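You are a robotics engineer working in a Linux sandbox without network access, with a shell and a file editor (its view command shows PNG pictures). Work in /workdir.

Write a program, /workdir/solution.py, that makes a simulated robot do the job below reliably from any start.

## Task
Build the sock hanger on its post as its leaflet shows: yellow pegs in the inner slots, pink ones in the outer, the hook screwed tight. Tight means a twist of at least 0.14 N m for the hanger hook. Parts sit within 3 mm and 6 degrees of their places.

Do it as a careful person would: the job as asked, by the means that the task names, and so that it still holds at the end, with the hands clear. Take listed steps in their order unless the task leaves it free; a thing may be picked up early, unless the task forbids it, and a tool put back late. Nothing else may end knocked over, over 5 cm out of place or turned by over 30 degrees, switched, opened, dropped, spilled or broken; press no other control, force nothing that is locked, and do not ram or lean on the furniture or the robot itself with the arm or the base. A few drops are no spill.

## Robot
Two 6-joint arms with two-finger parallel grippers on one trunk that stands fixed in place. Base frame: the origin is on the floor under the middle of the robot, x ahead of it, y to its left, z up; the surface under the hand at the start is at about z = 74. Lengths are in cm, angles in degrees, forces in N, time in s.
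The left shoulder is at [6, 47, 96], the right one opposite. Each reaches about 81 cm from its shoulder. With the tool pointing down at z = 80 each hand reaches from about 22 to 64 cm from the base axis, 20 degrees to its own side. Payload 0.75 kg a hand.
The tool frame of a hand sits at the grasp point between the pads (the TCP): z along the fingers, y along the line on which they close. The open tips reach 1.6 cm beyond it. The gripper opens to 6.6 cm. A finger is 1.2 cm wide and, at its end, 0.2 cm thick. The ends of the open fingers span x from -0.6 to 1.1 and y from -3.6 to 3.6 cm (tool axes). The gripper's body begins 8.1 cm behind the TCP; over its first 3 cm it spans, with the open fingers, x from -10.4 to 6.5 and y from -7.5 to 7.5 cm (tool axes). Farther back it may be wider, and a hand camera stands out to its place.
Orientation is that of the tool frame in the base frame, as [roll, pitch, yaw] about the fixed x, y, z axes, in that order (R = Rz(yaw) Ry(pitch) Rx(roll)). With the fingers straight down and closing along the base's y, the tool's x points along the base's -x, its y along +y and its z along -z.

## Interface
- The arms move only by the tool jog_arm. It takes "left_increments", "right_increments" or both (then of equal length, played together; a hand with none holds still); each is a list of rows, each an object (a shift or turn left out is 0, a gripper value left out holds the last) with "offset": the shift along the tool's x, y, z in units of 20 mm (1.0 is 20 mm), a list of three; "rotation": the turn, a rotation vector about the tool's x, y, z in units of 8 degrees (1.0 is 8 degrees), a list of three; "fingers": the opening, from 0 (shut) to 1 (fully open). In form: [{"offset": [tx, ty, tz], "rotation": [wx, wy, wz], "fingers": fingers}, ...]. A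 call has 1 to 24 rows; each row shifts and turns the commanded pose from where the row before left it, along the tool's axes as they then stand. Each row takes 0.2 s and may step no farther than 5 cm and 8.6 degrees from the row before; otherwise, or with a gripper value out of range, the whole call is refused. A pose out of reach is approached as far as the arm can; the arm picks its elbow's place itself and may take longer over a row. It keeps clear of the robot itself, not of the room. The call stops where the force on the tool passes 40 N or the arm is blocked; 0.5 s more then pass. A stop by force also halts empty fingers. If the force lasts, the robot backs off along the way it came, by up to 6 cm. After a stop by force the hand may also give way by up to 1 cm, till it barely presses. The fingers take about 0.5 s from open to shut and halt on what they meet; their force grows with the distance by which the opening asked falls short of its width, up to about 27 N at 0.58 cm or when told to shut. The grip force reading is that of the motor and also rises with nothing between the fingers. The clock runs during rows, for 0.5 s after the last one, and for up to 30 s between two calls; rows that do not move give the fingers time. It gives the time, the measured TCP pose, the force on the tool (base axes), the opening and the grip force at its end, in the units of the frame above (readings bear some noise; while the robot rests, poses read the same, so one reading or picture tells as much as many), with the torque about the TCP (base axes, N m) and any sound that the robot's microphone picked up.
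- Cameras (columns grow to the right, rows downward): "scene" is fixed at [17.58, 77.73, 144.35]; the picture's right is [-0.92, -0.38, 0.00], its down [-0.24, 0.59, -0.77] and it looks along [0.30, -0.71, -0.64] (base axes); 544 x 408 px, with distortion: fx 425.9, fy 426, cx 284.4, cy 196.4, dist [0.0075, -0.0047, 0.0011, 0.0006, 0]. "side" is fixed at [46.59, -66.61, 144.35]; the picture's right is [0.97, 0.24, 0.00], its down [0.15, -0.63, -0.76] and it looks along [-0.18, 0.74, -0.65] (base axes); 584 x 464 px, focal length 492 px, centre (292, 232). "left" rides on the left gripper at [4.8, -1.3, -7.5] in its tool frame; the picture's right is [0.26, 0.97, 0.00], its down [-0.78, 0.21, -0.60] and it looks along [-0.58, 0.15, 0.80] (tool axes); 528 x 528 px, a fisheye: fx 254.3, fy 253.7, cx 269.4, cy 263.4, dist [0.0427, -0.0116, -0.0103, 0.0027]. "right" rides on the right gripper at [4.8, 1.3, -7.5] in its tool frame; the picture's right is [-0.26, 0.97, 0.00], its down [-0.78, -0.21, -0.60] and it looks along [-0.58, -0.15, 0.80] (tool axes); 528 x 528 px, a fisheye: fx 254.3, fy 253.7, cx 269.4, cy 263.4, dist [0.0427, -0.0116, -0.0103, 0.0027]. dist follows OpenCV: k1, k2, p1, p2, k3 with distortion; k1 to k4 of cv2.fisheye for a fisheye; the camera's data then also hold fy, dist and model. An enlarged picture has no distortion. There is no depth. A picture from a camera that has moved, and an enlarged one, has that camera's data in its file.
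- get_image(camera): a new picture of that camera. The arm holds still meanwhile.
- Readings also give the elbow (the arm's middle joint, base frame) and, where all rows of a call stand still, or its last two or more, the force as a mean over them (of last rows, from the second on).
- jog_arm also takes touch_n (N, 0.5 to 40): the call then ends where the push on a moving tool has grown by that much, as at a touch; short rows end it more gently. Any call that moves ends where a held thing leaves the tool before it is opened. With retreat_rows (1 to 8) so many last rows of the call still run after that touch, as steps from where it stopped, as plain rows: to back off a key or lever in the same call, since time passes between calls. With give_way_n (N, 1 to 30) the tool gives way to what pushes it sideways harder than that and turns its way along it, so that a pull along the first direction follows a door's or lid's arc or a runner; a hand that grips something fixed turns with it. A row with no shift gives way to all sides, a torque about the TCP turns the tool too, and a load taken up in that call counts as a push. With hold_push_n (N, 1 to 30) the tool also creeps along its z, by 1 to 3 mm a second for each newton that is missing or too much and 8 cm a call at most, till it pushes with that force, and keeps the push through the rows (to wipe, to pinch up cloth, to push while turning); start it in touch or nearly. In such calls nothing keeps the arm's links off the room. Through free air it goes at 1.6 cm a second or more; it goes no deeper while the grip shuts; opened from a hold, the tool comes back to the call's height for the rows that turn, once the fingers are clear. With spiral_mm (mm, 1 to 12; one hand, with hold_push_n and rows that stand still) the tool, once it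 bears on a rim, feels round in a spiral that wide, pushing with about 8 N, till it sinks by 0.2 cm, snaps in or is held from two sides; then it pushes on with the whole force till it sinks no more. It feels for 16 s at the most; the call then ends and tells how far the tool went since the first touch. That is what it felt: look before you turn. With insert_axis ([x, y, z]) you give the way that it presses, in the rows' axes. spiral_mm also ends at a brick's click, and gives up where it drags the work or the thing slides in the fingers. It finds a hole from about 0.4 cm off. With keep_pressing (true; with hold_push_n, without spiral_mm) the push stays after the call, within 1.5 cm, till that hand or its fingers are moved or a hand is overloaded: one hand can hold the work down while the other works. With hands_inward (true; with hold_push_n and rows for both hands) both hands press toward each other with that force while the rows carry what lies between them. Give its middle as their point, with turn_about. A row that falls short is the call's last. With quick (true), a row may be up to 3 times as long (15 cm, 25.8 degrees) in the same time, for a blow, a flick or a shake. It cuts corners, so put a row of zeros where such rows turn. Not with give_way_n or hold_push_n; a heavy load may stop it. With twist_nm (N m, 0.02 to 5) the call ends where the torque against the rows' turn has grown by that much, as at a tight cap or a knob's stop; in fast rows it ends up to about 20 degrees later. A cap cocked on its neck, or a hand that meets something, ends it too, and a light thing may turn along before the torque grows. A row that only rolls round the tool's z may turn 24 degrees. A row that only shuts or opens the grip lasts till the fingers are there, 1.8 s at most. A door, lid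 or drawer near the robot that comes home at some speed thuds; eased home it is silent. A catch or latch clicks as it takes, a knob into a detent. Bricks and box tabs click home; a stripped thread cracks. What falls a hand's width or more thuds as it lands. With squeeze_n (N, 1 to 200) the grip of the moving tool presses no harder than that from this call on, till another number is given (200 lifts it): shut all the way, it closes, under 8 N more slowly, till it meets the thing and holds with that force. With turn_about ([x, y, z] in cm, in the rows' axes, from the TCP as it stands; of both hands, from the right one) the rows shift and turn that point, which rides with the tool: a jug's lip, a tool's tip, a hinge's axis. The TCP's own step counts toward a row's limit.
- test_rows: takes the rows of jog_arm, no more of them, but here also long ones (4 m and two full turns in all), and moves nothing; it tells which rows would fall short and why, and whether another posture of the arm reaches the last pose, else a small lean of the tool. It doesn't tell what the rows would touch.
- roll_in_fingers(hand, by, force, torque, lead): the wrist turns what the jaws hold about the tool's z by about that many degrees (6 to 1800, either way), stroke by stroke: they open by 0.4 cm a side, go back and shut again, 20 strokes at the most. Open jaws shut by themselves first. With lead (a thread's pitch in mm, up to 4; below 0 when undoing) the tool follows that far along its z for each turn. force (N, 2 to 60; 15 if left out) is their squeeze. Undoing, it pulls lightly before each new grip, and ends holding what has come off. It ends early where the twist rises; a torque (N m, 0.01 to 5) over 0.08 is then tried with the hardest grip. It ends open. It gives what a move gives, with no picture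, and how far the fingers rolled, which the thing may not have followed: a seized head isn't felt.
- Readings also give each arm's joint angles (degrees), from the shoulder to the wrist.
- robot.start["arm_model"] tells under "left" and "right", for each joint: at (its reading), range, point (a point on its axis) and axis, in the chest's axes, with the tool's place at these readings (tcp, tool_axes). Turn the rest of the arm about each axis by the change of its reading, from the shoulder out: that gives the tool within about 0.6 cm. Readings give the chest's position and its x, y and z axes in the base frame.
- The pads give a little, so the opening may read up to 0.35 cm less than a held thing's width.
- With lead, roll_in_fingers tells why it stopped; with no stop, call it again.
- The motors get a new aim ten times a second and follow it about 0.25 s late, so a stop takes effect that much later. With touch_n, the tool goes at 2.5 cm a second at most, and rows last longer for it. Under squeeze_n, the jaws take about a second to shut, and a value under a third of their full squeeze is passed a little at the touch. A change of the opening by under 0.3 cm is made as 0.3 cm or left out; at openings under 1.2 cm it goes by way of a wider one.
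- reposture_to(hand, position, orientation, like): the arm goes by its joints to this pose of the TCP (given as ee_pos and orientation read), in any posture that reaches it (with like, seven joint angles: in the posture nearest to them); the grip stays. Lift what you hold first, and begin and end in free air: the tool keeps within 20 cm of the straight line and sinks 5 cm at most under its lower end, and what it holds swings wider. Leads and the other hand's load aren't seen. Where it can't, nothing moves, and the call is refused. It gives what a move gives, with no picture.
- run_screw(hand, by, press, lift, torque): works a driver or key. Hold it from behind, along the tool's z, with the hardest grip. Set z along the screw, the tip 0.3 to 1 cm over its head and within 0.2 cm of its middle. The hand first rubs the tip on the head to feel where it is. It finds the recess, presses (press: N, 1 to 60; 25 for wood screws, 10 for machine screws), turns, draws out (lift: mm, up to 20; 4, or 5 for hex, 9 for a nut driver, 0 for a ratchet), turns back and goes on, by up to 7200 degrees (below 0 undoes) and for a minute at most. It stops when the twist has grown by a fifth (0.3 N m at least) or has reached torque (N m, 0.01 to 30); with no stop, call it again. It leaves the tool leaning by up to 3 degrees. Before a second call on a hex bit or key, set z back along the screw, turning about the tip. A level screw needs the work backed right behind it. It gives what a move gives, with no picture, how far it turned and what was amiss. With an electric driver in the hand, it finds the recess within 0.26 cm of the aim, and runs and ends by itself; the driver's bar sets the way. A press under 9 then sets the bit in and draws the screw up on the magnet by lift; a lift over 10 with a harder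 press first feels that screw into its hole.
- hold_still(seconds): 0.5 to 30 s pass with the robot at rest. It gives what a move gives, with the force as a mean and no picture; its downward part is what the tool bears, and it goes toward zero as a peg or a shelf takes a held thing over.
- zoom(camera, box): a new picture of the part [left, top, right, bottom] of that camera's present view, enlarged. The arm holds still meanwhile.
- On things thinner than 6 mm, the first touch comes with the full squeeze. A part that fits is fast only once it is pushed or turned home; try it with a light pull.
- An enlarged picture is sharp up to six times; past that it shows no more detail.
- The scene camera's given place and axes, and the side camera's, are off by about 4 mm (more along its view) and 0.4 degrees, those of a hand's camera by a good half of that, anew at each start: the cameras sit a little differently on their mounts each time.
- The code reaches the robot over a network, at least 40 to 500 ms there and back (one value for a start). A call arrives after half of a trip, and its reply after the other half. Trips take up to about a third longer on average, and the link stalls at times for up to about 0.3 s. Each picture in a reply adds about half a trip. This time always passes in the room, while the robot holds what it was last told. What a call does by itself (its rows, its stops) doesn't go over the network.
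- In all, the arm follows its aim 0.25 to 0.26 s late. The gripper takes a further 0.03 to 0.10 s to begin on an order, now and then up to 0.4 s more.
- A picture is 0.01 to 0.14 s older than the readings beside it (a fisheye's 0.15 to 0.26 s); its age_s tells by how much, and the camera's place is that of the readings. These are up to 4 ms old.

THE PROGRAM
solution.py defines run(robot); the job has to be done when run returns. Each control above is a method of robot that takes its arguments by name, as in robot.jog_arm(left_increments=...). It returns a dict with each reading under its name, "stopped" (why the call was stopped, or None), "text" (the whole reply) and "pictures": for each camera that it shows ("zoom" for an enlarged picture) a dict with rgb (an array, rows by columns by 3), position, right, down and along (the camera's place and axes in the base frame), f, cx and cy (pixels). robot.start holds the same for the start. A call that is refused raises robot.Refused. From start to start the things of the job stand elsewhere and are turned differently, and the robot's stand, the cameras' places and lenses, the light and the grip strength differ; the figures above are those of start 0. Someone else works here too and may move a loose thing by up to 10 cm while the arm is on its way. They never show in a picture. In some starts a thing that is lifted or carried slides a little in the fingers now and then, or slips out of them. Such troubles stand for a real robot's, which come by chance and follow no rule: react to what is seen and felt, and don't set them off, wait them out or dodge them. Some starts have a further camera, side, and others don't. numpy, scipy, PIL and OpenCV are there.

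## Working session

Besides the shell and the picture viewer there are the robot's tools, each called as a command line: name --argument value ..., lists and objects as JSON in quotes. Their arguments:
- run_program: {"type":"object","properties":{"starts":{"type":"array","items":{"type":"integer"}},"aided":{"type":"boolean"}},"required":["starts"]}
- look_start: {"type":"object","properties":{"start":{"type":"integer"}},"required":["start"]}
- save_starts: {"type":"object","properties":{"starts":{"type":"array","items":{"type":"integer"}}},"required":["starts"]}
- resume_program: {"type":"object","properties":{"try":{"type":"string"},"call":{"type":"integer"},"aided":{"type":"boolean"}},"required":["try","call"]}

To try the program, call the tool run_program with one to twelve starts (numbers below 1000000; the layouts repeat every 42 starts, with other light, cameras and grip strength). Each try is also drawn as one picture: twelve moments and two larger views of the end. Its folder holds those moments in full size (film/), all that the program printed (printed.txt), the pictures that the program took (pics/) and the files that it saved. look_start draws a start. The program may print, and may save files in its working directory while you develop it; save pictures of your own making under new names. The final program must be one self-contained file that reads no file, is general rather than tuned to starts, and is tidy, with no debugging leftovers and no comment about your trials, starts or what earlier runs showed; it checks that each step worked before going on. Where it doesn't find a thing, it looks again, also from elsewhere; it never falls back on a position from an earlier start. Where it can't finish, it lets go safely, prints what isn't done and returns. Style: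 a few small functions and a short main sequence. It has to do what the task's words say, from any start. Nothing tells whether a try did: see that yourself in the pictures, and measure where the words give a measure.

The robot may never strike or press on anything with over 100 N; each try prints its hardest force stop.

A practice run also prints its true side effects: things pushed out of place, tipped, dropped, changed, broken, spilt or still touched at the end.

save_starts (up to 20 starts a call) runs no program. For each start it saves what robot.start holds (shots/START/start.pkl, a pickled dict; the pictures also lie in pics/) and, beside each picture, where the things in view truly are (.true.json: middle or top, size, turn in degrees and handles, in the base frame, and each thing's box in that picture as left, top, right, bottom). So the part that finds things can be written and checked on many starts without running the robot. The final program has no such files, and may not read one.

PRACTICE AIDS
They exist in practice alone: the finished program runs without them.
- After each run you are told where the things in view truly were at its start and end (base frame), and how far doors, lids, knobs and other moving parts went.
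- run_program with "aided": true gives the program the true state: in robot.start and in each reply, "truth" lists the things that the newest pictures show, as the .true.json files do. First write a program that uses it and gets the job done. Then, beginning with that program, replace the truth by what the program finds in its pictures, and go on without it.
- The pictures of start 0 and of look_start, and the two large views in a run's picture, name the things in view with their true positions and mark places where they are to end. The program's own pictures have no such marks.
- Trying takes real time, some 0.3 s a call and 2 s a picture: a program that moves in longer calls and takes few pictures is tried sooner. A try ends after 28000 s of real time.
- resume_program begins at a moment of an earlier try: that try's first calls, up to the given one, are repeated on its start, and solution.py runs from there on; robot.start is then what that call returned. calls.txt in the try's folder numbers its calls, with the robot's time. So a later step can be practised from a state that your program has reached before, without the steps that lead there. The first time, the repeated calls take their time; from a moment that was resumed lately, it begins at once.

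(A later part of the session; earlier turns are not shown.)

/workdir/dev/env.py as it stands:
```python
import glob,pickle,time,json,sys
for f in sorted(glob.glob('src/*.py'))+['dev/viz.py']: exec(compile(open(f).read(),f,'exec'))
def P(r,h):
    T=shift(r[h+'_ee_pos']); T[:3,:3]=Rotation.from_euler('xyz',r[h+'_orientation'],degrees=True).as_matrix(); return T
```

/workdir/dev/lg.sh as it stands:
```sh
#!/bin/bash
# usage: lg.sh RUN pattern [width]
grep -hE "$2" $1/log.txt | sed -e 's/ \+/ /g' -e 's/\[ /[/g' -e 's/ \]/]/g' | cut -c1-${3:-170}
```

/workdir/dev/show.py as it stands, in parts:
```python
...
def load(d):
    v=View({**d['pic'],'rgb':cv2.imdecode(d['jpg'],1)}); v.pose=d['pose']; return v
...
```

```bash
cd /workdir && for s in 3 4; do echo == $s; dev/lg.sh runs/031_start$s "STEP|Trace|Error|Trouble" 220 | tail -22; done
```

```text
== 3
 353.5 STEP choose ARM [37.3 34.5 76.6] | l tip[13.3 0. 0.6] z[-0.7 0. -0.7] x[-0.7 0. 0.7] w2.2 > r tip[2.6 0. 0.3] z[-0.3 0. -1.] x[1. 0. -0.3] w2.2 | cost 2.9 seat [39.3 -5.2 83.9] entry [1. -1. 0.] cpu 0.4
 370.4 STEP pick_up None cpu 1.0
 370.4 STEP choose ARM [37.1 34.6 80.3] | l tip[13.2 -0. 0.6] z[-0.7 0. -0.7] x[-0.7 0. 0.7] w2.2 > r tip[2.6 0. 0.3] z[-0.3 0. -1.] x[1. 0. -0.3] w2.2 | cost 2.9 seat [39.3 -5.2 83.9] entry [1. -1. 0.] cpu 0.2
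 389.8 STEP hand_over TROUBLE a part isn't where it was
 391.6 STEP recover None cpu 0.0
 391.6 STEP choose ARM [28.3 39.2 104.7] | l tip[13.2 -0. 0.6] z[-0.7 0. -0.7] x[-0.7 0. 0.7] w2.2 > r tip[2.6 0. 0.3] z[-0.3 0. -1.] x[1. 0. -0.3] w2.2 | cost 2.9 seat [39.3 -5.2 83.9] entry [1. -1. 0.] cpu 0.2
 414.1 STEP hand_over None cpu 1.8
 414.1 STEP choose ARM [42.9 -10.1 92.4] | r tip[2.6 0. 0.2] z[-0.3 0. -1.] x[1. 0. -0.3] w2.2 | cost 3.2 seat [39.3 -5.2 83.9] entry [1. -1. 0.] cpu 0.2
 433.4 STEP enter True cpu 1.9
 435.9 STEP push True cpu 0.5
 440.5 STEP inspect 0.2255920423245641 cpu 0.5
 440.5 STEP insert None cpu 3.7
 440.5 STEP truth [('hanger arm', [39.4, -4.8, 83.8], 3)]
 440.5 STEP choose HOOK [32. -21.6 77.5] | r tip[0.4 0. 9.7] z[1. 0. -0.] x[-0. 0. -1.] w0.8 | cost 2.2 seat [45.1 0.5 90.5] entry [-1. -0. -0.] cpu 10.2
 455.4 STEP pick_up TROUBLE a part isn't where it was
 519.0 STEP survey None cpu 8.5
 519.0 STEP recover None cpu 8.5
 519.0 STEP choose TROUBLE no hook can be brought to its place
 519.0 Traceback (most recent call last):
 part=install(scene,shape); say('STEP truth',[(t['name'][:10],t['centre'],t['tilt']) for t in TRUTH[0] or [] if norm(t['centre']-apply(part.pose,shape.middle))<3.5]); checkpoint(scene,NAMES[shape])
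 raise Trouble(f'no {NAMES[shape]} can be brought to its place')
<run_path>.Trouble: no hook can be brought to its place
== 4
 364.1 STEP inspect 0.1982848270037909 cpu 0.5
 364.1 STEP insert None cpu 8.1
 364.1 STEP truth [('hanger arm', [51.1, 1.9, 83.4], 6)]
 364.1 STEP choose ARM [52.7 31.9 75.8] | l tip[10.6 0. 0.6] z[-0.7 0. -0.7] x[0.7 0. -0.7] w2.2 > r tip[2.6 0. 0.2] z[0. 0. -1.] x[1. 0. 0.] w2.2 | cost 2.8 seat [39.3 -10.1 84.] entry [1. -1. 0.] cpu 0.5
 385.6 STEP pick_up None cpu 2.0
 385.6 STEP choose ARM [52.5 32.2 78.4] | l tip[10.6 -0. 1.4] z[-0.9 0. -0.5] x[0.5 0. -0.9] w2.2 > r tip[2.6 0. 0.2] z[0. 0. -1.] x[1. 0. 0.] w2.2 | cost 2.8 seat [39.3 -10.1 84.] entry [1. -1. 0.] cpu 0.2
 414.0 STEP hand_over None cpu 1.6
 414.0 STEP choose ARM [35.2 -14.9 94.9] | r tip[2.7 0. 0.2] z[-0. 0. -1.] x[1. 0. -0.] w2.2 | cost 2.7 seat [39.3 -10.1 84.] entry [1. -1. 0.] cpu 0.2
 432.4 STEP enter True cpu 2.2
 434.8 STEP push True cpu 0.6
 439.6 STEP inspect 0.23298226419473878 cpu 0.5
 439.6 STEP insert None cpu 4.1
 439.6 STEP truth [('hanger arm', [39.5, -9.8, 83.8], 3)]
 439.6 STEP choose HOOK [37. -31.2 77.5] | r tip[-0.3 0.3 1.5] z[-0.6 0.6 -0.5] x[-0.4 0.4 0.9] w2.7 | cost 1.9 seat [45.1 -4.4 90.6] entry [-1. -0. -0.] cpu 10.3
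 458.6 STEP pick_up TROUBLE a part isn't where it was
 472.8 STEP survey None cpu 12.7
 472.8 STEP recover None cpu 12.7
 472.8 STEP choose TROUBLE no hook can be brought to its place
 472.8 Traceback (most recent call last):
 part=install(scene,shape); say('STEP truth',[(t['name'][:10],t['centre'],t['tilt']) for t in TRUTH[0] or [] if norm(t['centre']-apply(part.pose,shape.middle))<3.5]); checkpoint(scene,NAMES[shape])
 raise Trouble(f'no {NAMES[shape]} can be brought to its place')
<run_path>.Trouble: no hook can be brought to its place
```

```bash
cd /workdir && grep -n "" runs/031_start5/log.txt | sed -n '/158.5 STEP choose/,/200.2 STEP choose/p' | sed -e 's/ \+/ /g' | cut -c1-220; cat dev/u11.py
```

```text
106: 158.5 STEP choose ARM [42.9 10.1 75.5] | l tip[2.6 0. 0.4] z[ 0.5 0. -0.9] x[-0.9 0. -0.5] w2.2 | cost 0.7 seat [51.3 -4.1 84. ] entry [1. 1. 0.] cpu 0.9
107: 176.7 r 11 q [ 19. -19. 100. 1. 95. -1.] p [ 31.46 -37.87 110.86] err [-0.08 -0.16 0.27] lag [ 0.63 -0.51 0.27 -0.72 0.22 0.73] F [2.4, 0.5, 1.4] [0.06, -0.1, -0.01] w 0.95 
108: 177.9 l 1 q [-2. 32. 64. -0. 95. 2.] p [53.2 45.28 95.74] err [ 0.02 0.09 -0.33] lag [-0.28 0.16 -0.72 0.74 0.45 -0.33] F [-0.3, 0.7, -0.1] [0.02, 0.06, -0.04] w 3.78 
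109: 182.4 l 18 q [-29. 36. 82. -25. 62. 98.] p [45.96 16.75 83.7 ] err [ 0.02 -0.08 0.11] lag [-0.25 0.5 0.25 0.4 -0.33 -0.24] F [0.7, -0.1, 1.9] [0.04, 0.08, -0.07] w 3.78 
110: 182.4 LOOK 45 left call 84
111: 182.4 locate ARM n 15 m 0.80 s 1.00 mid [42.87 10.29 75.42] moved [ 0. 0.17 -0.11] [ 0.3 -0.2 -0. ] 
112: 185.1 l 6 q [-30. 40. 83. -25. 57. 99.] p [45.46 15.8 80.23] err [ 0.04 -0.02 -0.02] lag [-0.29 0.38 0.2 0.41 -0.19 -0.36] F [1.3, -1.1, 1.4] [0.05, 0.11, -0.07] w 3.78 
113: 185.1 LOOK 46 left call 86
114: 185.1 locate ARM n 15 m 0.74 s 1.00 mid [42.85 10.22 75.41] moved [-0.02 -0.07 -0.02] [ 0.1 0.6 -0. ] 
115: 187.3 l 4 q [-31. 42. 82. -26. 56. 99.] p [45.33 15.19 78.94] err [ 0.11 -0.08 0.12] lag [-0.14 0.54 -0.5 -0.03 -0.13 -0.2 ] F [-2.5, 1.1, 2.0] [0.08, 0.12, -0.07] w 3.78 
116: 188.5 l 1 q [-31. 42. 82. -26. 56. 99.] p [45.33 15.13 78.93] err [ 0.12 -0.13 0.11] lag [-0.13 0.49 -0.45 0.1 -0.1 -0.17] F [-4.8, 1.8, 1.7] [0.04, -0.1, -0.02] w 2.09 
117: 190.7 l 7 q [-31. 38. 82. -25. 61. 96.] p [45.07 15.23 82.68] err [-0.15 -0.04 -0.14] lag [-0.16 -1.22 -0.66 0.68 0.07 -0.36] F [0.2, -0.1, -3.6] [-0.06, -0.06, 0.07] w 2.09 
118: 190.7 LOOK 47 left call 90
119: 190.7 locate ARM n 15 m 0.79 s 0.60 mid [42.65 10.21 79.2 ] moved [-0.02 0.04 -0.1 ] [ 0.5 0.3 -0.6] 
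120: 190.7 STEP pick_up None cpu 1.0
121: 190.7 STEP choose ARM [42.6 10.2 79.2] | l tip[2.6 0. 0.5] z[ 0.5 0. -0.9] x[-0.9 -0. -0.5] w2.2 | cost 0.6 seat [51.3 -4.1 84. ] entry [1. 1. 0.] cpu 0.5
122: 190.7 STEP insert TROUBLE the left hand finds no free way
123: 194.8 l 1 q [-31. 38. 82. -25. 61. 96.] p [45.15 15.18 82.84] err [-0.07 -0.08 0.02] lag [-0.15 -1.06 -0.6 0.65 0.14 -0.35] F [1.2, -1.4, -2.8] [-0.08, -0.06, 0.05] w 2.09 
124: 195.8 r 1 q [ 19. -19. 100. 1. 95. -1.] p [ 31.27 -38.02 110.78] err [-0.27 -0.3 0.19] lag [ 0.78 -0.25 -0.09 -0.72 0.02 0.88] F [1.6, 0.5, 0.0] [-0.02, -0.05, 0.03] w 0.95 
125: 195.8 STEP recover None cpu 0.0
126: 195.8 STEP choose ARM [42.7 10.1 79.4] | l tip[2.6 0. 0.5] z[ 0.5 0. -0.9] x[-0.9 -0. -0.5] w2.2 | cost 0.6 seat [51.3 -4.1 84. ] entry [1. 1. 0.] cpu 0.5
127: 195.8 STEP insert TROUBLE the left hand finds no free way
128: 199.2 l 1 q [-31. 38. 81. -24. 61. 96.] p [45.23 15.17 82.99] err [ 0.01 -0.09 0.17] lag [-0.14 -0.97 -0.42 0.48 0.03 -0.33] F [0.5, -1.3, -2.5] [-0.05, -0.07, 0.05] w 2.09 
129: 200.2 r 1 q [ 19. -19. 100. 1. 95. -1.] p [ 31.25 -38.03 110.79] err [-0.29 -0.31 0.2 ] lag [ 0.78 -0.21 -0.1 -0.72 -0.01 0.89] F [0.7, 1.3, 0.8] [0.0, -0.03, 0.0] w 0.95 
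130: 200.2 STEP recover None cpu 0.0
131: 200.2 STEP choose ARM [42.8 10.1 79.5] | l tip[2.6 0. 0.5] z[ 0.5 0. -0.9] x[-0.9 -0. -0.5] w2.2 | cost 0.6 seat [51.3 -4.1 84. ] entry [1. 1. 0.] cpu 0.5
# offline planning on surveyed states
exec(open('dev/env.py').read())
import os; os.chdir('/tmp'); exec(open('/workdir/dev/hooks.py').read()); os.chdir('/workdir')
def say(*a): print(*a,flush=True)
def offline(f):
    st=pickle.load(open(f,'rb')); s=int(f.split('start')[1].split('/')[0])
    class R: start=pickle.load(open(f'shots/{s}/start.pkl','rb'))
    sc,ex=restore(R,st)
    for h in sc.hands: h.joints=h.target=h.home; h.pose=h.pose_at(h.home)
    sc.parts=[new_part(sc,p.shape,p.pose) for p in sc.parts]
    return sc
if __name__=='__main__':
  for s in eval(sys.argv[1]):
    sc=offline(glob.glob(f'runs/020_start{s}/state_*.pkl')[0]); print('START',s,sc.hub.pose[:3,3])
    for shape in [ARM]*4+[HOOK]+[PEGS['yellow']]*4+[PEGS['pink']]*4:
        try: part,chain,f=choose(sc,shape)
        except Trouble: continue
        part.pose,part.seated=f.goal,True
```

```bash
cd /workdir && sed -n '/440.5 STEP choose/,/STEP survey/p' runs/031_start3/log.txt | sed -e 's/ \+/ /g' | cut -c1-220 | head -30; echo; sed -n '/439.6 STEP choose/,/STEP survey/p' runs/031_start4/log.txt | sed -e 's/ \+/ /g' | cut -c1-220 | head -30; cat dev/show.py
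```

```text
 440.5 STEP choose HOOK [ 32. -21.6 77.5] | r tip[0.4 0. 9.7] z[ 1. 0. -0.] x[-0. 0. -1.] w0.8 | cost 2.2 seat [45.1 0.5 90.5] entry [-1. -0. -0.] cpu 10.2
 452.3 r 1 q [52. 38. 61. -3. 66. 7.] p [42.62 -2.39 91.39] err [ 0.18 -0.12 -0.02] lag [ 0.11 -1.58 0.71 0.39 -0.76 -0.15] F [2.7, 3.1, -1.8] [0.01, 0.05, 0.03] w 2.38 
 455.4 r 12 q [ 45. 24. 101. 0. 57. -6.] p [ 35.24 -17.48 83.69] err [0.02 0.06 0.22] lag [-0.11 0.74 0.24 0.11 -0.25 -0.03] F [-0.8, -0.7, 1.3] [0.08, -0.08, 0.0] w 2.38 
 455.4 LOOK 97 right call 248
 455.4 locate HOOK n 27 m 0.17 s 1.00 mid [ 31.69 -21.57 77.94] moved [-0.27 0.02 0.47] [ -8.1 -19.7 -2.6] REJECTED
 455.4 STEP pick_up TROUBLE a part isn't where it was
 469.8 l 1 q [-19. -19. 101. -0. 95. 1.] p [ 31.08 38.05 110.67] err [-0.47 0.35 0.07] lag [-0.42 0.22 -0.7 0.57 0.53 -0.54] F [0.6, 0.1, 0.1] [-0.02, -0.01, 0.0] w 3.78 
 470.6 r 1 q [ 45. 24. 101. -0. 57. -6.] p [ 35.17 -17.6 83.57] err [-0.04 -0.05 0.09] lag [-0.09 0.59 0.2 0.15 -0.45 -0.04] F [-0.9, -0.7, 0.1] [0.01, 0.02, -0.01] w 2.38 
 471.6 r 1 q [ 45. 24. 101. -0. 57. -6.] p [ 35.14 -17.63 83.56] err [-0.07 -0.09 0.08] lag [-0.09 0.59 0.18 0.16 -0.53 -0.05] F [-1.4, -0.6, 0.8] [0.02, -0.08, -0.03] w 0.96 
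 473.4 r 6 q [43. 9. 97. -0. 84. -1.] p [ 32.52 -22.53 96.81] err [-0.09 -0.02 0.42] lag [-0.17 -0.52 -0.42 -0. -0.19 0. ] F [0.0, 0.5, -2.1] [0.07, -0.03, -0.01] w 0.96 
 473.4 LOOK 98 right call 253
 475.0 r 1 q [43. 9. 97. -0. 84. -1.] p [ 32.55 -22.52 96.86] err [-0.06 -0.01 0.47] lag [-0.15 -0.48 -0.37 -0. -0.18 0.02] F [0.6, 0.4, -1.4] [0.09, -0.06, 0.01] w 0.96 
 476.4 r 4 q [32. 10. 95. -0. 84. -2.] p [ 37.33 -27.69 96.73] err [-0.05 -0.21 0.34] lag [ 0.17 1.07 -0.7 -0.07 0. 0.21] F [-3.8, -2.4, -1.9] [0.02, -0.1, 0.03] w 0.96 
 476.4 LOOK 99 right call 256
 478.1 r 1 q [32. 10. 95. -0. 84. -2.] p [ 37.36 -27.67 96.75] err [-0.02 -0.19 0.36] lag [ 0.17 1.01 -0.59 -0.07 -0.06 0.2 ] F [-4.0, -2.7, -2.1] [0.01, -0.12, 0.03] w 0.96 
 480.2 r 7 q [49. 34. 58. -0. 97. -1.] p [ 37.73 -10.39 96.28] err [-0.06 -0.1 -0.11] lag [ 0.13 0.79 -1.34 0.1 0.72 0.11] F [-4.2, -4.5, -1.3] [0.1, -0.04, 0.0] w 0.96 
 480.2 LOOK 100 right call 259
 481.9 r 1 q [49. 35. 58. -0. 97. -1.] p [ 37.75 -10.38 96.29] err [-0.04 -0.09 -0.1 ] lag [ 0.14 0.73 -1.23 0.1 0.66 0.11] F [-4.6, -3.5, -1.2] [0.08, -0.12, -0.01] w 0.96 
 485.0 r 12 q [ 8. -0. 109. 0. 81. -2.] p [ 36.81 -42.57 96.66] err [0. 0.01 0.28] lag [ 0.19 -0.49 0.2 -0.53 -0.21 0.5 ] F [3.5, 0.9, 0.6] [-0.06, 0.1, -0.02] w 0.96 
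 485.0 LOOK 101 right call 262
 486.6 r 1 q [ 8. -0. 109. 0. 81. -2.] p [ 36.79 -42.57 96.67] err [-0.02 0.01 0.28] lag [ 0.19 -0.46 0.16 -0.53 -0.2 0.5 ] F [4.7, 0.0, 0.5] [-0.07, 0.08, -0.01] w 0.96 
 489.1 r 9 q [ 22. 43. 44. 0. 104. -1.] p [ 53.25 -27.41 96.19] err [ 0.06 0.26 -0.2 ] lag [ 0.05 -0.23 0.29 -0.36 -0.12 0.28] F [-7.7, -2.2, -2.1] [0.11, -0.12, 0.01] w 0.96 
 489.1 LOOK 102 right call 265
 490.7 r 1 q [ 22. 43. 44. 0. 104. -1.] p [ 53.26 -27.41 96.2 ] err [ 0.07 0.26 -0.19] lag [ 0.05 -0.14 0.16 -0.36 0.02 0.29] F [-6.9, -2.3, -1.4] [0.04, -0.1, 0.03] w 0.96 
 492.6 r 6 q [37. 28. 71. 1. 71. -2.] p [ 47.79 -15.24 95.01] err [-0.05 -0.09 -0.02] lag [ 0.26 -0.95 0.06 -0.07 -0.35 0.52] F [4.8, 4.7, 0.4] [-0.11, 0.06, 0.0] w 0.96 
 492.6 LOOK 103 right call 268
 494.3 r 1 q [37. 28. 71. 1. 71. -2.] p [ 47.79 -15.26 95.02] err [-0.05 -0.11 -0.01] lag [ 0.28 -0.92 0.03 -0.07 -0.35 0.54] F [5.0, 4.1, -0.1] [-0.09, 0.11, -0.03] w 0.96 
 496.9 r 10 q [ 5. 31. 64. 0. 95. -1.] p [ 52.71 -42.82 96.16] err [-0.03 -0.1 -0.23] lag [ 0.2 0.2 -0.62 -0.67 0.16 0.16] F [-6.4, -0.3, -1.1] [-0.02, -0.11, -0.01] w 0.96 
 496.9 LOOK 104 right call 271
 498.8 l 1 q [-19. -20. 101. -0. 95. 1.] p [ 31.06 38.02 110.72] err [-0.49 0.32 0.12] lag [-0.42 0.28 -0.66 0.68 0.52 -0.54] F [0.2, -0.1, 0.5] [0.06, 0.01, 0.04] w 0.96 

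 439.6 STEP choose HOOK [ 37. -31.2 77.5] | r tip[-0.3 0.3 1.5] z[-0.6 0.6 -0.5] x[-0.4 0.4 0.9] w2.7 | cost 1.9 seat [45.1 -4.4 90.6] entry [-1. -0. -0.] cpu 10.3
 451.3 r 1 q [47. 45. 47. 1. 87. 1.] p [43.81 -6.24 91.46] err [ 0.21 -0.07 0.04] lag [-0.02 -1.64 0.11 0.52 0.11 0.21] F [4.8, 4.1, -0.7] [0.03, 0.06, 0.0] w 4.28 
 458.6 r 30 q [ 47. 34. 102. -27. 82. -158.] p [ 34.55 -29.7 81.98] err [-0. -0.2 -0.22] lag [ 0.02 0.24 -0.12 0.29 0.36 -0.58] F [-1.6, -0.3, 0.7] [0.11, -0.07, 0.01] w 4.28 
 458.6 LOOK 96 right call 253
 458.6 locate HOOK n 27 m 0.23 s 0.98 mid [ 37.45 -31.36 77.49] moved [ 0.5 -0.13 -0.06] [15. 6.9 2.2] REJECTED
 458.6 STEP pick_up TROUBLE a part isn't where it was
 464.1 l 1 q [-19. -20. 101. -1. 95. 1.] p [ 31.11 38.2 111.17] err [-0.43 0.52 0.59] lag [-0.76 0.41 -0.29 1.01 -0.05 -0.35] F [0.2, 0.0, 0.5] [0.01, -0.04, 0.0] w 3.78 
 464.9 r 1 q [ 47. 34. 102. -27. 82. -158.] p [ 34.54 -29.74 81.95] err [-0.01 -0.24 -0.24] lag [ 0.06 0.1 -0.05 0.29 0.2 -0.54] F [-1.0, -0.5, 0.9] [0.04, -0.07, 0.02] w 4.28 
 465.9 r 1 q [ 47. 34. 102. -27. 82. -158.] p [ 34.58 -29.8 81.98] err [ 0.03 -0.3 -0.21] lag [ 0.15 0.16 -0.09 0.35 0.21 -0.47] F [0.1, 1.0, -0.4] [-0.05, -0.01, -0.01] w 0.97 
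 472.8 r 28 q [ 25. 7. 101. -0. 82. -2.] p [ 37.16 -32.49 96.08] err [ 0. -0.14 -0.32] lag [ 0.11 -0. 0.09 0.23 -0.12 0.32] F [-2.5, -1.1, -0.5] [0.06, -0.05, 0.02] w 0.97 
 472.8 LOOK 97 right call 259
 472.8 LOOK 98 right call 260
 472.8 IDENT 98 HOOK m 0.69 s 0.74 [ 42.3 -34.96 76.54] tilt 96 OK true (array([-0.2 , -0.96, -0.86]), 92) cpu 11.7
 472.8 STEP survey None cpu 12.7
exec(open('dev/env.py').read())
def load(d):
    v=View({**d['pic'],'rgb':cv2.imdecode(d['jpg'],1)}); v.pose=d['pose']; return v
if __name__=='__main__':
    D=pickle.load(open(sys.argv[1]+'/views.pkl','rb')); ids=eval(sys.argv[2]) if len(sys.argv)>2 else range(len(D))
    ims=[]
    for i in ids:
        v=load(D[i]); im=draw(v,[(eval(s),p) for s,p,*_ in D[i]['fits']]); label(im,'%d %s t%.0f '%(i,D[i]['hand'],D[i]['t'])+' '.join('%.2f/%.2f'%f[2:4] for f in D[i]['fits'])); ims.append(im)
    cols=int(sys.argv[3]) if len(sys.argv)>3 else 6
    sheet(ims,cols,size=min(528,1920//cols))
```

```bash
cd /workdir && python dev/show.py runs/031_start3 "[95,96,97,98,100,101]" 3 && cp a.png b.png && python dev/show.py runs/031_start4 "[95,96,97,98]" 4; ls runs/031_start3 runs/031_start3/film; tail -30 runs/031_start3/printed.txt | cut -c1-300; python - <<'E'
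import pickle,numpy as np
for s in (3,4):
    D=pickle.load(open(f'/workdir/runs/031_start{s}/views.pkl','rb'))
    last=None
    for i,d in enumerate(D):
        for t in d['truth'] or []:
            if 'hook' in t['name'] and (last is None or np.abs(np.subtract(t['centre'],last)).max()>0.15): print(s,i,d['t'],t['centre'],t['tilt']); last=t['centre']
E
```

```text
runs/031_start3:
calls.txt
film
film.png
log.txt
pics
printed.txt
solution.py
state_121.pkl
state_149.pkl
state_196.pkl
state_245.pkl
state_87.pkl
views.pkl

runs/031_start3/film:
00_0s.png
01_27s.png
02_49s.png
03_74s.png
04_100s.png
05_133s.png
06_169s.png
07_223s.png
08_277s.png
09_346s.png
10_411s.png
11_519s.png
EXC Trouble('no hook can be brought to its place') 4000 cpu 162 real 644
3 0 7.8 [32.3, -21.0, 77.5] 92
3 93 428.5 [23.2, -38.5, 6.2] 15
3 94 433.4 [28.2, -45.9, 1.6] 105
4 0 7.2 [37.4, -30.7, 77.5] 92
4 64 261.1 [38.3, -31.4, 77.4] 94
4 65 264.9 [42.5, -34.1, 77.4] 92
```

View /workdir/b.png

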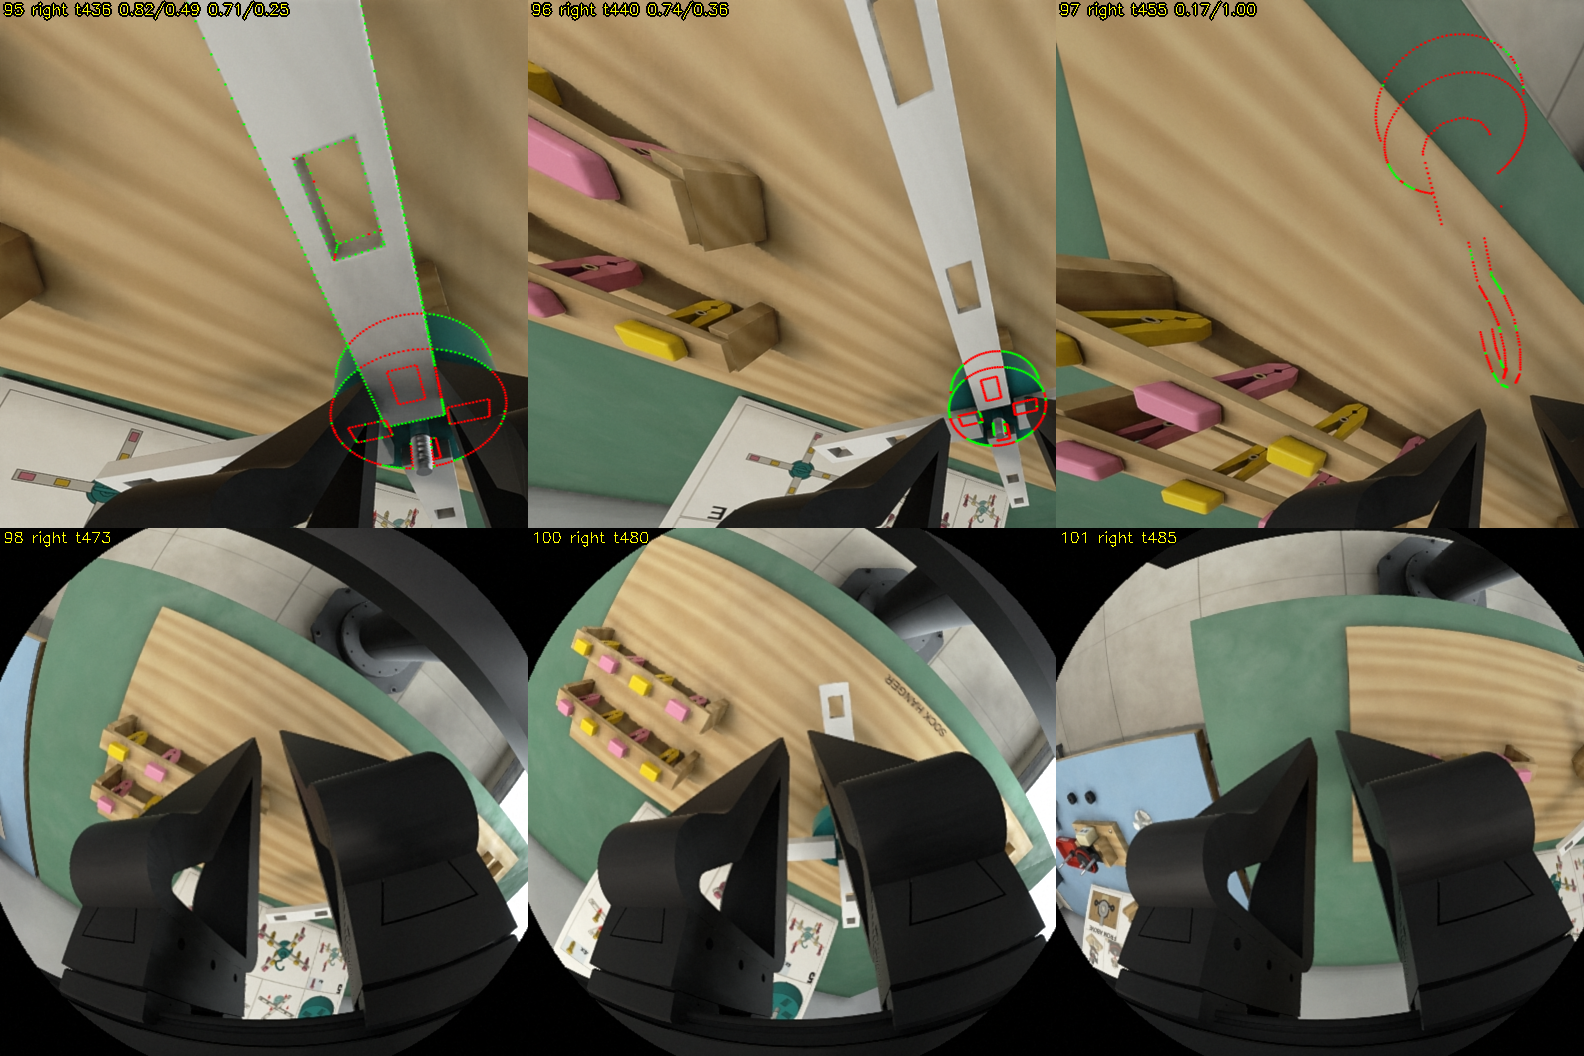

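```bash
cd /workdir && python - <<'E'
import pickle,numpy as np
for s in (3,4):
    D=pickle.load(open(f'/workdir/runs/031_start{s}/views.pkl','rb'))
    print(s,[(i,round(d['t']),t['centre']) for i,d in enumerate(D) for t in d['truth'] or [] if 'hook' in t['name'] and i>56])
E
sed -n '/391.6 STEP choose/,/433.4 STEP enter/p' runs/031_start3/log.txt | sed -e 's/ \+/ /g' | cut -c1-200 | grep -v locate; echo;  awk '$1>245 && $1<268' runs/031_start4/log.txt | sed -e 's/ \+/ /g' | cut -c1-200 | grep -v locate; grep -n -i "sound\|thud" runs/031_start3/calls.txt | head
```

```text
3 [(57, 204, [32.3, -21.0, 77.5]), (58, 210, [32.3, -21.0, 77.5]), (59, 223, [32.3, -21.0, 77.5]), (60, 239, [32.3, -21.0, 77.5]), (61, 245, [32.3, -21.0, 77.5]), (62, 250, [32.3, -21.0, 77.5]), (63, 255, [32.3, -21.0, 77.5]), (64, 260, [32.3, -21.0, 77.5]), (65, 264, [32.3, -21.0, 77.5]), (66, 268, [32.3, -21.0, 77.5]), (67, 272, [32.3, -21.0, 77.5]), (68, 275, [32.3, -21.0, 77.5]), (69, 280, [32.3, -21.0, 77.5]), (70, 286, [32.3, -21.0, 77.5]), (71, 289, [32.3, -21.0, 77.5]), (72, 294, [32.3, -21.0, 77.5]), (73, 308, [32.3, -21.0, 77.5]), (74, 311, [32.3, -21.0, 77.5]), (75, 322, [32.3, -21.0, 77.5]), (76, 326, [32.3, -21.0, 77.5]), (77, 330, [32.3, -21.0, 77.5]), (78, 334, [32.3, -21.0, 77.5]), (79, 338, [32.3, -21.0, 77.5]), (80, 342, [32.3, -21.0, 77.5]), (81, 346, [32.3, -21.0, 77.5]), (82, 349, [32.2, -21.0, 77.5]), (83, 354, [32.2, -21.0, 77.5]), (84, 362, [32.2, -21.0, 77.5]), (85, 366, [32.2, -21.0, 77.5]), (86, 370, [32.2, -21.0, 77.5]), (87, 390, [32.2, -21.0, 77.5]), (88, 401, [32.2, -21.0, 77.5]), (89, 404, [32.2, -21.0, 77.5]), (90, 414, [32.2, -21.0, 77.5]), (91, 421, [32.2, -21.0, 77.5]), (92, 424, [32.2, -21.0, 77.5]), (93, 428, [23.2, -38.5, 6.2]), (94, 433, [28.2, -45.9, 1.6]), (95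, 436, [28.2, -45.9, 1.6]), (96, 440, [28.2, -45.9, 1.6]), (97, 455, [28.2, -45.9, 1.6]), (98, 473, [28.2, -45.9, 1.6]), (99, 476, [28.2, -45.9, 1.6]), (100, 480, [28.2, -45.9, 1.6]), (101, 485, [28.2, -45.9, 1.6]), (102, 489, [28.2, -45.9, 1.6]), (103, 493, [28.2, -45.9, 1.6]), (104, 497, [28.2, -45.9, 1.6]), (105, 502, [28.2, -45.9, 1.6]), (106, 505, [28.2, -45.9, 1.6]), (107, 509, [28.2, -45.9, 1.6]), (108, 512, [28.2, -45.9, 1.6]), (109, 516, [28.2, -45.9, 1.6]), (110, 519, [28.2, -45.9, 1.6])]
4 [(57, 225, [37.4, -30.7, 77.5]), (58, 230, [37.4, -30.7, 77.5]), (59, 235, [37.4, -30.7, 77.5]), (60, 239, [37.4, -30.7, 77.5]), (61, 247, [37.4, -30.7, 77.5]), (62, 252, [37.4, -30.7, 77.5]), (63, 256, [37.4, -30.7, 77.5]), (64, 261, [38.3, -31.4, 77.4]), (65, 265, [42.5, -34.1, 77.4]), (66, 269, [42.5, -34.1, 77.4]), (67, 274, [42.5, -34.1, 77.4]), (68, 277, [42.5, -34.1, 77.4]), (69, 282, [42.5, -34.1, 77.4]), (70, 290, [42.5, -34.1, 77.4]), (71, 296, [42.5, -34.1, 77.4]), (72, 302, [42.5, -34.1, 77.4]), (73, 314, [42.5, -34.1, 77.4]), (74, 318, [42.5, -34.1, 77.4]), (75, 331, [42.5, -34.1, 77.4]), (76, 335, [42.5, -34.1, 77.4]), (77, 340, [42.5, -34.1, 77.4]), (78, 344, [42.5, -34.1, 77.4]), (79, 347, [42.5, -34.1, 77.4]), (80, 350, [42.5, -34.1, 77.4]), (81, 356, [42.5, -34.0, 77.4]), (82, 359, [42.5, -34.0, 77.4]), (83, 364, [42.5, -34.0, 77.4]), (84, 374, [42.5, -34.0, 77.4]), (85, 377, [42.5, -34.0, 77.4]), (86, 386, [42.5, -34.0, 77.4]), (87, 401, [42.5, -34.0, 77.4]), (88, 403, [42.5, -34.0, 77.4]), (89, 414, [42.5, -34.0, 77.4]), (90, 419, [42.5, -34.0, 77.4]), (91, 423, [42.5, -34.0, 77.4]), (92, 428, [42.5, -34.0, 77.4]), (93, 432, [42.5, -34.0, 77.4]), (94, 435, [42.5, -34.0, 77.4]), (95, 440, [42.5, -34.0, 77.4]), (96, 459, [42.5, -34.0, 77.4]), (97, 473, [42.5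, -34.0, 77.4]), (98, 473, [42.5, -34.0, 77.4])]
 391.6 STEP choose ARM [ 28.3 39.2 104.7] | l tip[13.2 -0. 0.6] z[-0.7 0. -0.7] x[-0.7 0. 0.7] w2.2 > r tip[2.6 0. 0.3] z[-0.3 0. -1. ] x[ 1. 0. -0.3] w2.2 | cost 2.9 seat [39.3 -5.2 83.9] entry [ 1. 
 398.8 l 28 q [-50. 40. 52. -18. 53. -25.] p [43.94 -6.65 98.37] err [ 0.06 -0.18 0.18] lag [-0.04 -0.16 0.69 -0.25 -0.84 0.02] F [-4.8, 5.1, -1.4] [-0.06, -0.08, 0.06] w 2.08 
 399.6 r 1 q [ 73. 49. 60. -52. 104. -96.] p [34.07 -6.75 91.71] err [-0.15 0.11 -0.1 ] lag [-0.13 -0.14 0.05 0.04 -0.08 -0.29] F [-0.8, -4.3, 0.5] [0.06, 0.04, 0.04] w 3.78 
 400.8 r 3 q [ 73. 49. 60. -52. 104. -96.] p [34.1 -6.78 91.36] err [-0.18 0.02 -0.1 ] lag [-0.32 0.14 -0.6 0.62 -0.02 -0.06] F [-1.3, -5.5, -0.2] [0.01, -0.06, 0.0] w 3.78 
 400.8 LOOK 88 right call 220
 403.6 r 8 q [ 70. 48. 72. -59. 95. -89.] p [37.41 -9.71 88.79] err [ 0.05 0.15 -0.04] lag [-0.17 -1.62 1.03 0.07 -0.56 0.31] F [1.7, 5.1, -2.1] [-0.12, 0.04, -0.07] w 3.78 
 403.6 LOOK 89 right call 222
 405.6 r 4 q [ 69. 46. 76. -59. 91. -88.] p [ 38.58 -10.83 88.19] err [ 0.17 0.01 -0.06] lag [ 0.04 -1.72 1.17 -0.04 -0.77 0.31] F [1.8, 5.2, -2.2] [-0.08, 0.03, -0.09] w 3.78 
 406.6 r 1 q [ 69. 46. 76. -60. 91. -88.] p [ 38.63 -10.85 88.19] err [ 0.21 -0.01 -0.06] lag [ 0.08 -1.61 0.98 0.02 -0.55 0.44] F [2.0, 5.7, 0.0] [-0.08, 0.08, -0.14] w 2.08 
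 407.4 l 1 q [-50. 40. 52. -18. 53. -25.] p [44.03 -6.61 98.36] err [ 0.09 0.04 -0.01] lag [-0.2 0.06 0.03 0.05 -0.18 -0.19] F [-4.6, 3.7, -2.7] [-0.21, -0.18, 0.08] w 2.08 
 408.3 l 1 q [-50. 40. 51. -18. 53. -26.] p [43.97 -6.57 98.37] err [ 0.03 0.09 -0. ] lag [-0.21 0.06 0.15 0.04 -0.57 -0. ] F [-4.2, 5.2, -1.1] [-0.08, -0.07, 0.05] w 3.78 
 410.5 l 8 q [-49. 32. 59. -19. 55. -25.] p [ 43.04 -3.49 101.95] err [-0.06 0.07 -0.32] lag [ 0.22 -1.24 -0.03 -0.4 0.35 0.25] F [5.6, -6.2, 0.6] [-0.02, -0.09, 0.02] w 3.78 
 414.1 l 14 q [-20. -19. 101. -0. 94. 1.] p [ 31.39 37.84 110.69] err [-0.16 0.14 0.09] lag [-0.36 -0.34 -0.19 0.78 0.77 -0.47] F [2.6, -0.5, 1.6] [-0.07, -0.07, 0.0] w 3.78 
 414.1 LOOK 90 right call 229
 414.1 STEP hand_over None cpu 1.8
 414.1 STEP choose ARM [ 42.9 -10.1 92.4] | r tip[2.6 0. 0.2] z[-0.3 0. -1. ] x[ 1. 0. -0.3] w2.2 | cost 3.2 seat [39.3 -5.2 83.9] entry [ 1. -1. 0.] cpu 0.2
 421.4 r 26 q [ 58. 34. 71. -22. 55. 21.] p [41.59 -1.27 91.77] err [0.05 0.12 0.15] lag [-0.15 0.51 -0.51 0.35 0.08 -0.2 ] F [-1.6, -2.3, 0.4] [-0.04, -0.02, 0.01] w 2.08 
 421.4 LOOK 91 right call 232
 421.4 FIT past [0.55 0.48] h 3.07 rot [13. 10. -0.3] F [-1.6, -2.3, 0.4] goal [45.25 0.48 84.78] [-0.3 -0.6 0. ]
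 423.9 r 6 q [ 57. 37. 70. -21. 54. 20.] p [42.78 -1.33 89.39] err [-0.06 -0.14 -0.01] lag [-0.19 0.54 -0.76 0.55 -0.45 -0.55] F [-3.6, -3.8, 0.3] [-0.12, 0.02, -0.04] w 2.08 
 423.9 LOOK 92 right call 234
 423.9 FIT past [-0.16 -0.43] h 0.76 rot [13.2 9.3 -0. ] F [-3.6, -3.8, 0.3] goal [45.28 0.51 84.7 ] [-0.3 -1. -0.2]
 426.3 r 5 q [ 57. 39. 70. -22. 53. 21.] p [42.84 -1.12 88.17] err [-0.02 0.02 -0.01] lag [-0.18 0.41 -0.46 0.12 -0.2 -0.17] F [-2.4, -4.0, 1.2] [-0.06, 0.08, -0.04] w 2.08 
 428.5 r 8 q [ 58. 38. 72. -23. 52. 22.] p [42.19 -1.37 87.9 ] err [ 0.38 -0.24 -0.29] lag [ 0.42 -1.46 0.29 0.44 -0.07 -0.05] F [4.2, 7.2, -2.2] [-0.06, 0.03, -0.05] w 2.08 
 428.5 LOOK 93 right call 237
 428.5 FIT past [ 0.14 -0.04] h -0.26 rot [12.8 8.1 -0.1] F [4.2, 7.2, -2.2] goal [45.18 0.4 84.34] [ 0.4 0.2 -0. ]
 433.4 r 18 q [52. 43. 62. -3. 61. 8.] p [43.12 -1.5 86.91] err [ 0.13 -0.03 0.05] lag [-0.16 0.22 -0.08 0.71 -0.11 -0.45] F [-3.1, -4.4, -0.7] [0.11, -0.15, -0.03] w 2.08 
 433.4 LOOK 94 right call 239
 433.4 FIT past [0.15 0. ] h -1.35 rot [ 0.8 -0.1 -0.2] F [-3.1, -4.4, -0.7] goal [45.16 0.44 84.39] [0. 0. 0.]
 433.4 STEP enter True cpu 1.9

 246.8 l 7 q [-26. 21. 108. -19. 47. 77.] p [41.51 24.28 83.99] err [-0.26 0.19 0.01] lag [-0.03 -0.85 -0.23 0.81 -0.43 -0.81] F [0.0, -0.2, -2.7] [-0.05, -0.07, 0.07] w 2.09 
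 246.8 LOOK 61 left call 133
 246.8 STEP pick_up None cpu 1.1
 246.8 STEP choose ARM [41.3 19.2 79.9] | l tip[2.7 0. 0.5] z[ 0.5 0. -0.9] x[-0.9 -0. -0.5] w2.2 | cost 1.3 seat [ 50.8 -10.2 84. ] entry [-1. 1. 0.] cpu 0.4
 252.5 l 20 q [-49. 39. 67. -12. 34. -1.] p [46.47 -4.07 91.81] err [ 0.11 -0.12 -0.03] lag [-0.02 0.05 0.4 0.2 -0.67 -0.26] F [-3.0, 2.8, -0.7] [0.01, -0.07, -0.07] w 2.09 
 252.5 LOOK 62 left call 135
 252.5 FIT past [0.39 0.19] h 3.00 rot [-12.6 -6.3 0.5] F [-3.0, 2.8, -0.7] goal [44.98 -4.16 84.59] [-0.1 -2.8 -0.1]
 255.3 l 6 q [-50. 41. 69. -15. 28. 2.] p [46.67 -4.73 89.3 ] err [ 0.11 0.17 -0.25] lag [-0.33 0.13 0.89 0.4 -1.14 -0.11] F [0.0, 0.6, 1.8] [0.07, 0.07, -0.04] w 2.09 
 256.5 l 3 q [-50. 41. 70. -16. 27. 3.] p [46.52 -4.83 89.11] err [-0.05 0.07 -0.44] lag [-0.36 -0.13 0.7 0.94 -1. -0.82] F [2.5, -1.5, -0.3] [0.1, 0.04, -0.05] w 2.09 
 256.5 LOOK 63 left call 138
 256.5 FIT past [-0.2 -0.29] h 0.28 rot [-13.2 -8.5 -0. ] F [2.5, -1.5, -0.3] goal [44.97 -4.2 84.58] [-0.1 -2.9 -0.3]
 258.9 l 4 q [-50. 42. 70. -16. 25. 3.] p [46.48 -4.99 88.64] err [-0.09 0. 0.24] lag [-0.18 0.64 0.27 0.36 -0.45 0.08] F [0.2, -0.1, 2.0] [0.11, 0.05, -0.03] w 2.09 
 261.1 l 8 q [-50. 40. 73. -17. 25. 5.] p [46.39 -4.23 88.67] err [-0.19 -0.3 0.32] lag [ 0.37 -1.14 1. -0.37 -0.86 0.68] F [3.4, -5.8, -0.3] [0.08, 0.05, -0.03] w 2.09 
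 261.1 LOOK 64 left call 141
 261.1 FIT past [0.43 0.02] h -0.07 rot [-13. -11.5 -0.6] F [3.4, -5.8, -0.3] goal [45.09 -4.3 84.54] [-0.2 -0.7 -0. ]
 261.1 STEP enter False cpu 1.7
 263.7 l 5 q [-50. 42. 66. -13. 31. -0.] p [46.67 -5.07 89.49] err [-0.13 0.1 0.04] lag [-0.2 0.56 -0.56 0.54 -0.28 -0.43] F [-4.3, 4.2, -0.5] [-0.07, -0.04, 0.05] w 2.09 
 264.9 l 3 q [-50. 43. 66. -13. 31. -0.] p [46.76 -5.19 89.37] err [-0.04 -0.02 -0.08] lag [-0.13 0.45 -0.51 0.3 -0.2 -0.28] F [-3.9, 4.7, 0.3] [-0.09, 0.01, 0.03] w 2.09 
 264.9 LOOK 65 left call 144
 264.9 FIT past [-0.54 -0.36] h 0.50 rot [-12.8 -6.8 0.4] F [-3.9, 4.7, 0.3] goal [44.98 -4.18 84.6 ] [-0. -2.9 -0.1]
 267.2 l 4 q [-50. 42. 69. -15. 26. 2.] p [46.7 -5.14 88.52] err [ 0.13 -0.18 0.1 ] lag [-0.16 -1.33 1.12 -0.29 -1.09 0.84] F [4.1, -4.8, 0.4] [0.1, 0.1, -0.02] w 2.09 
```

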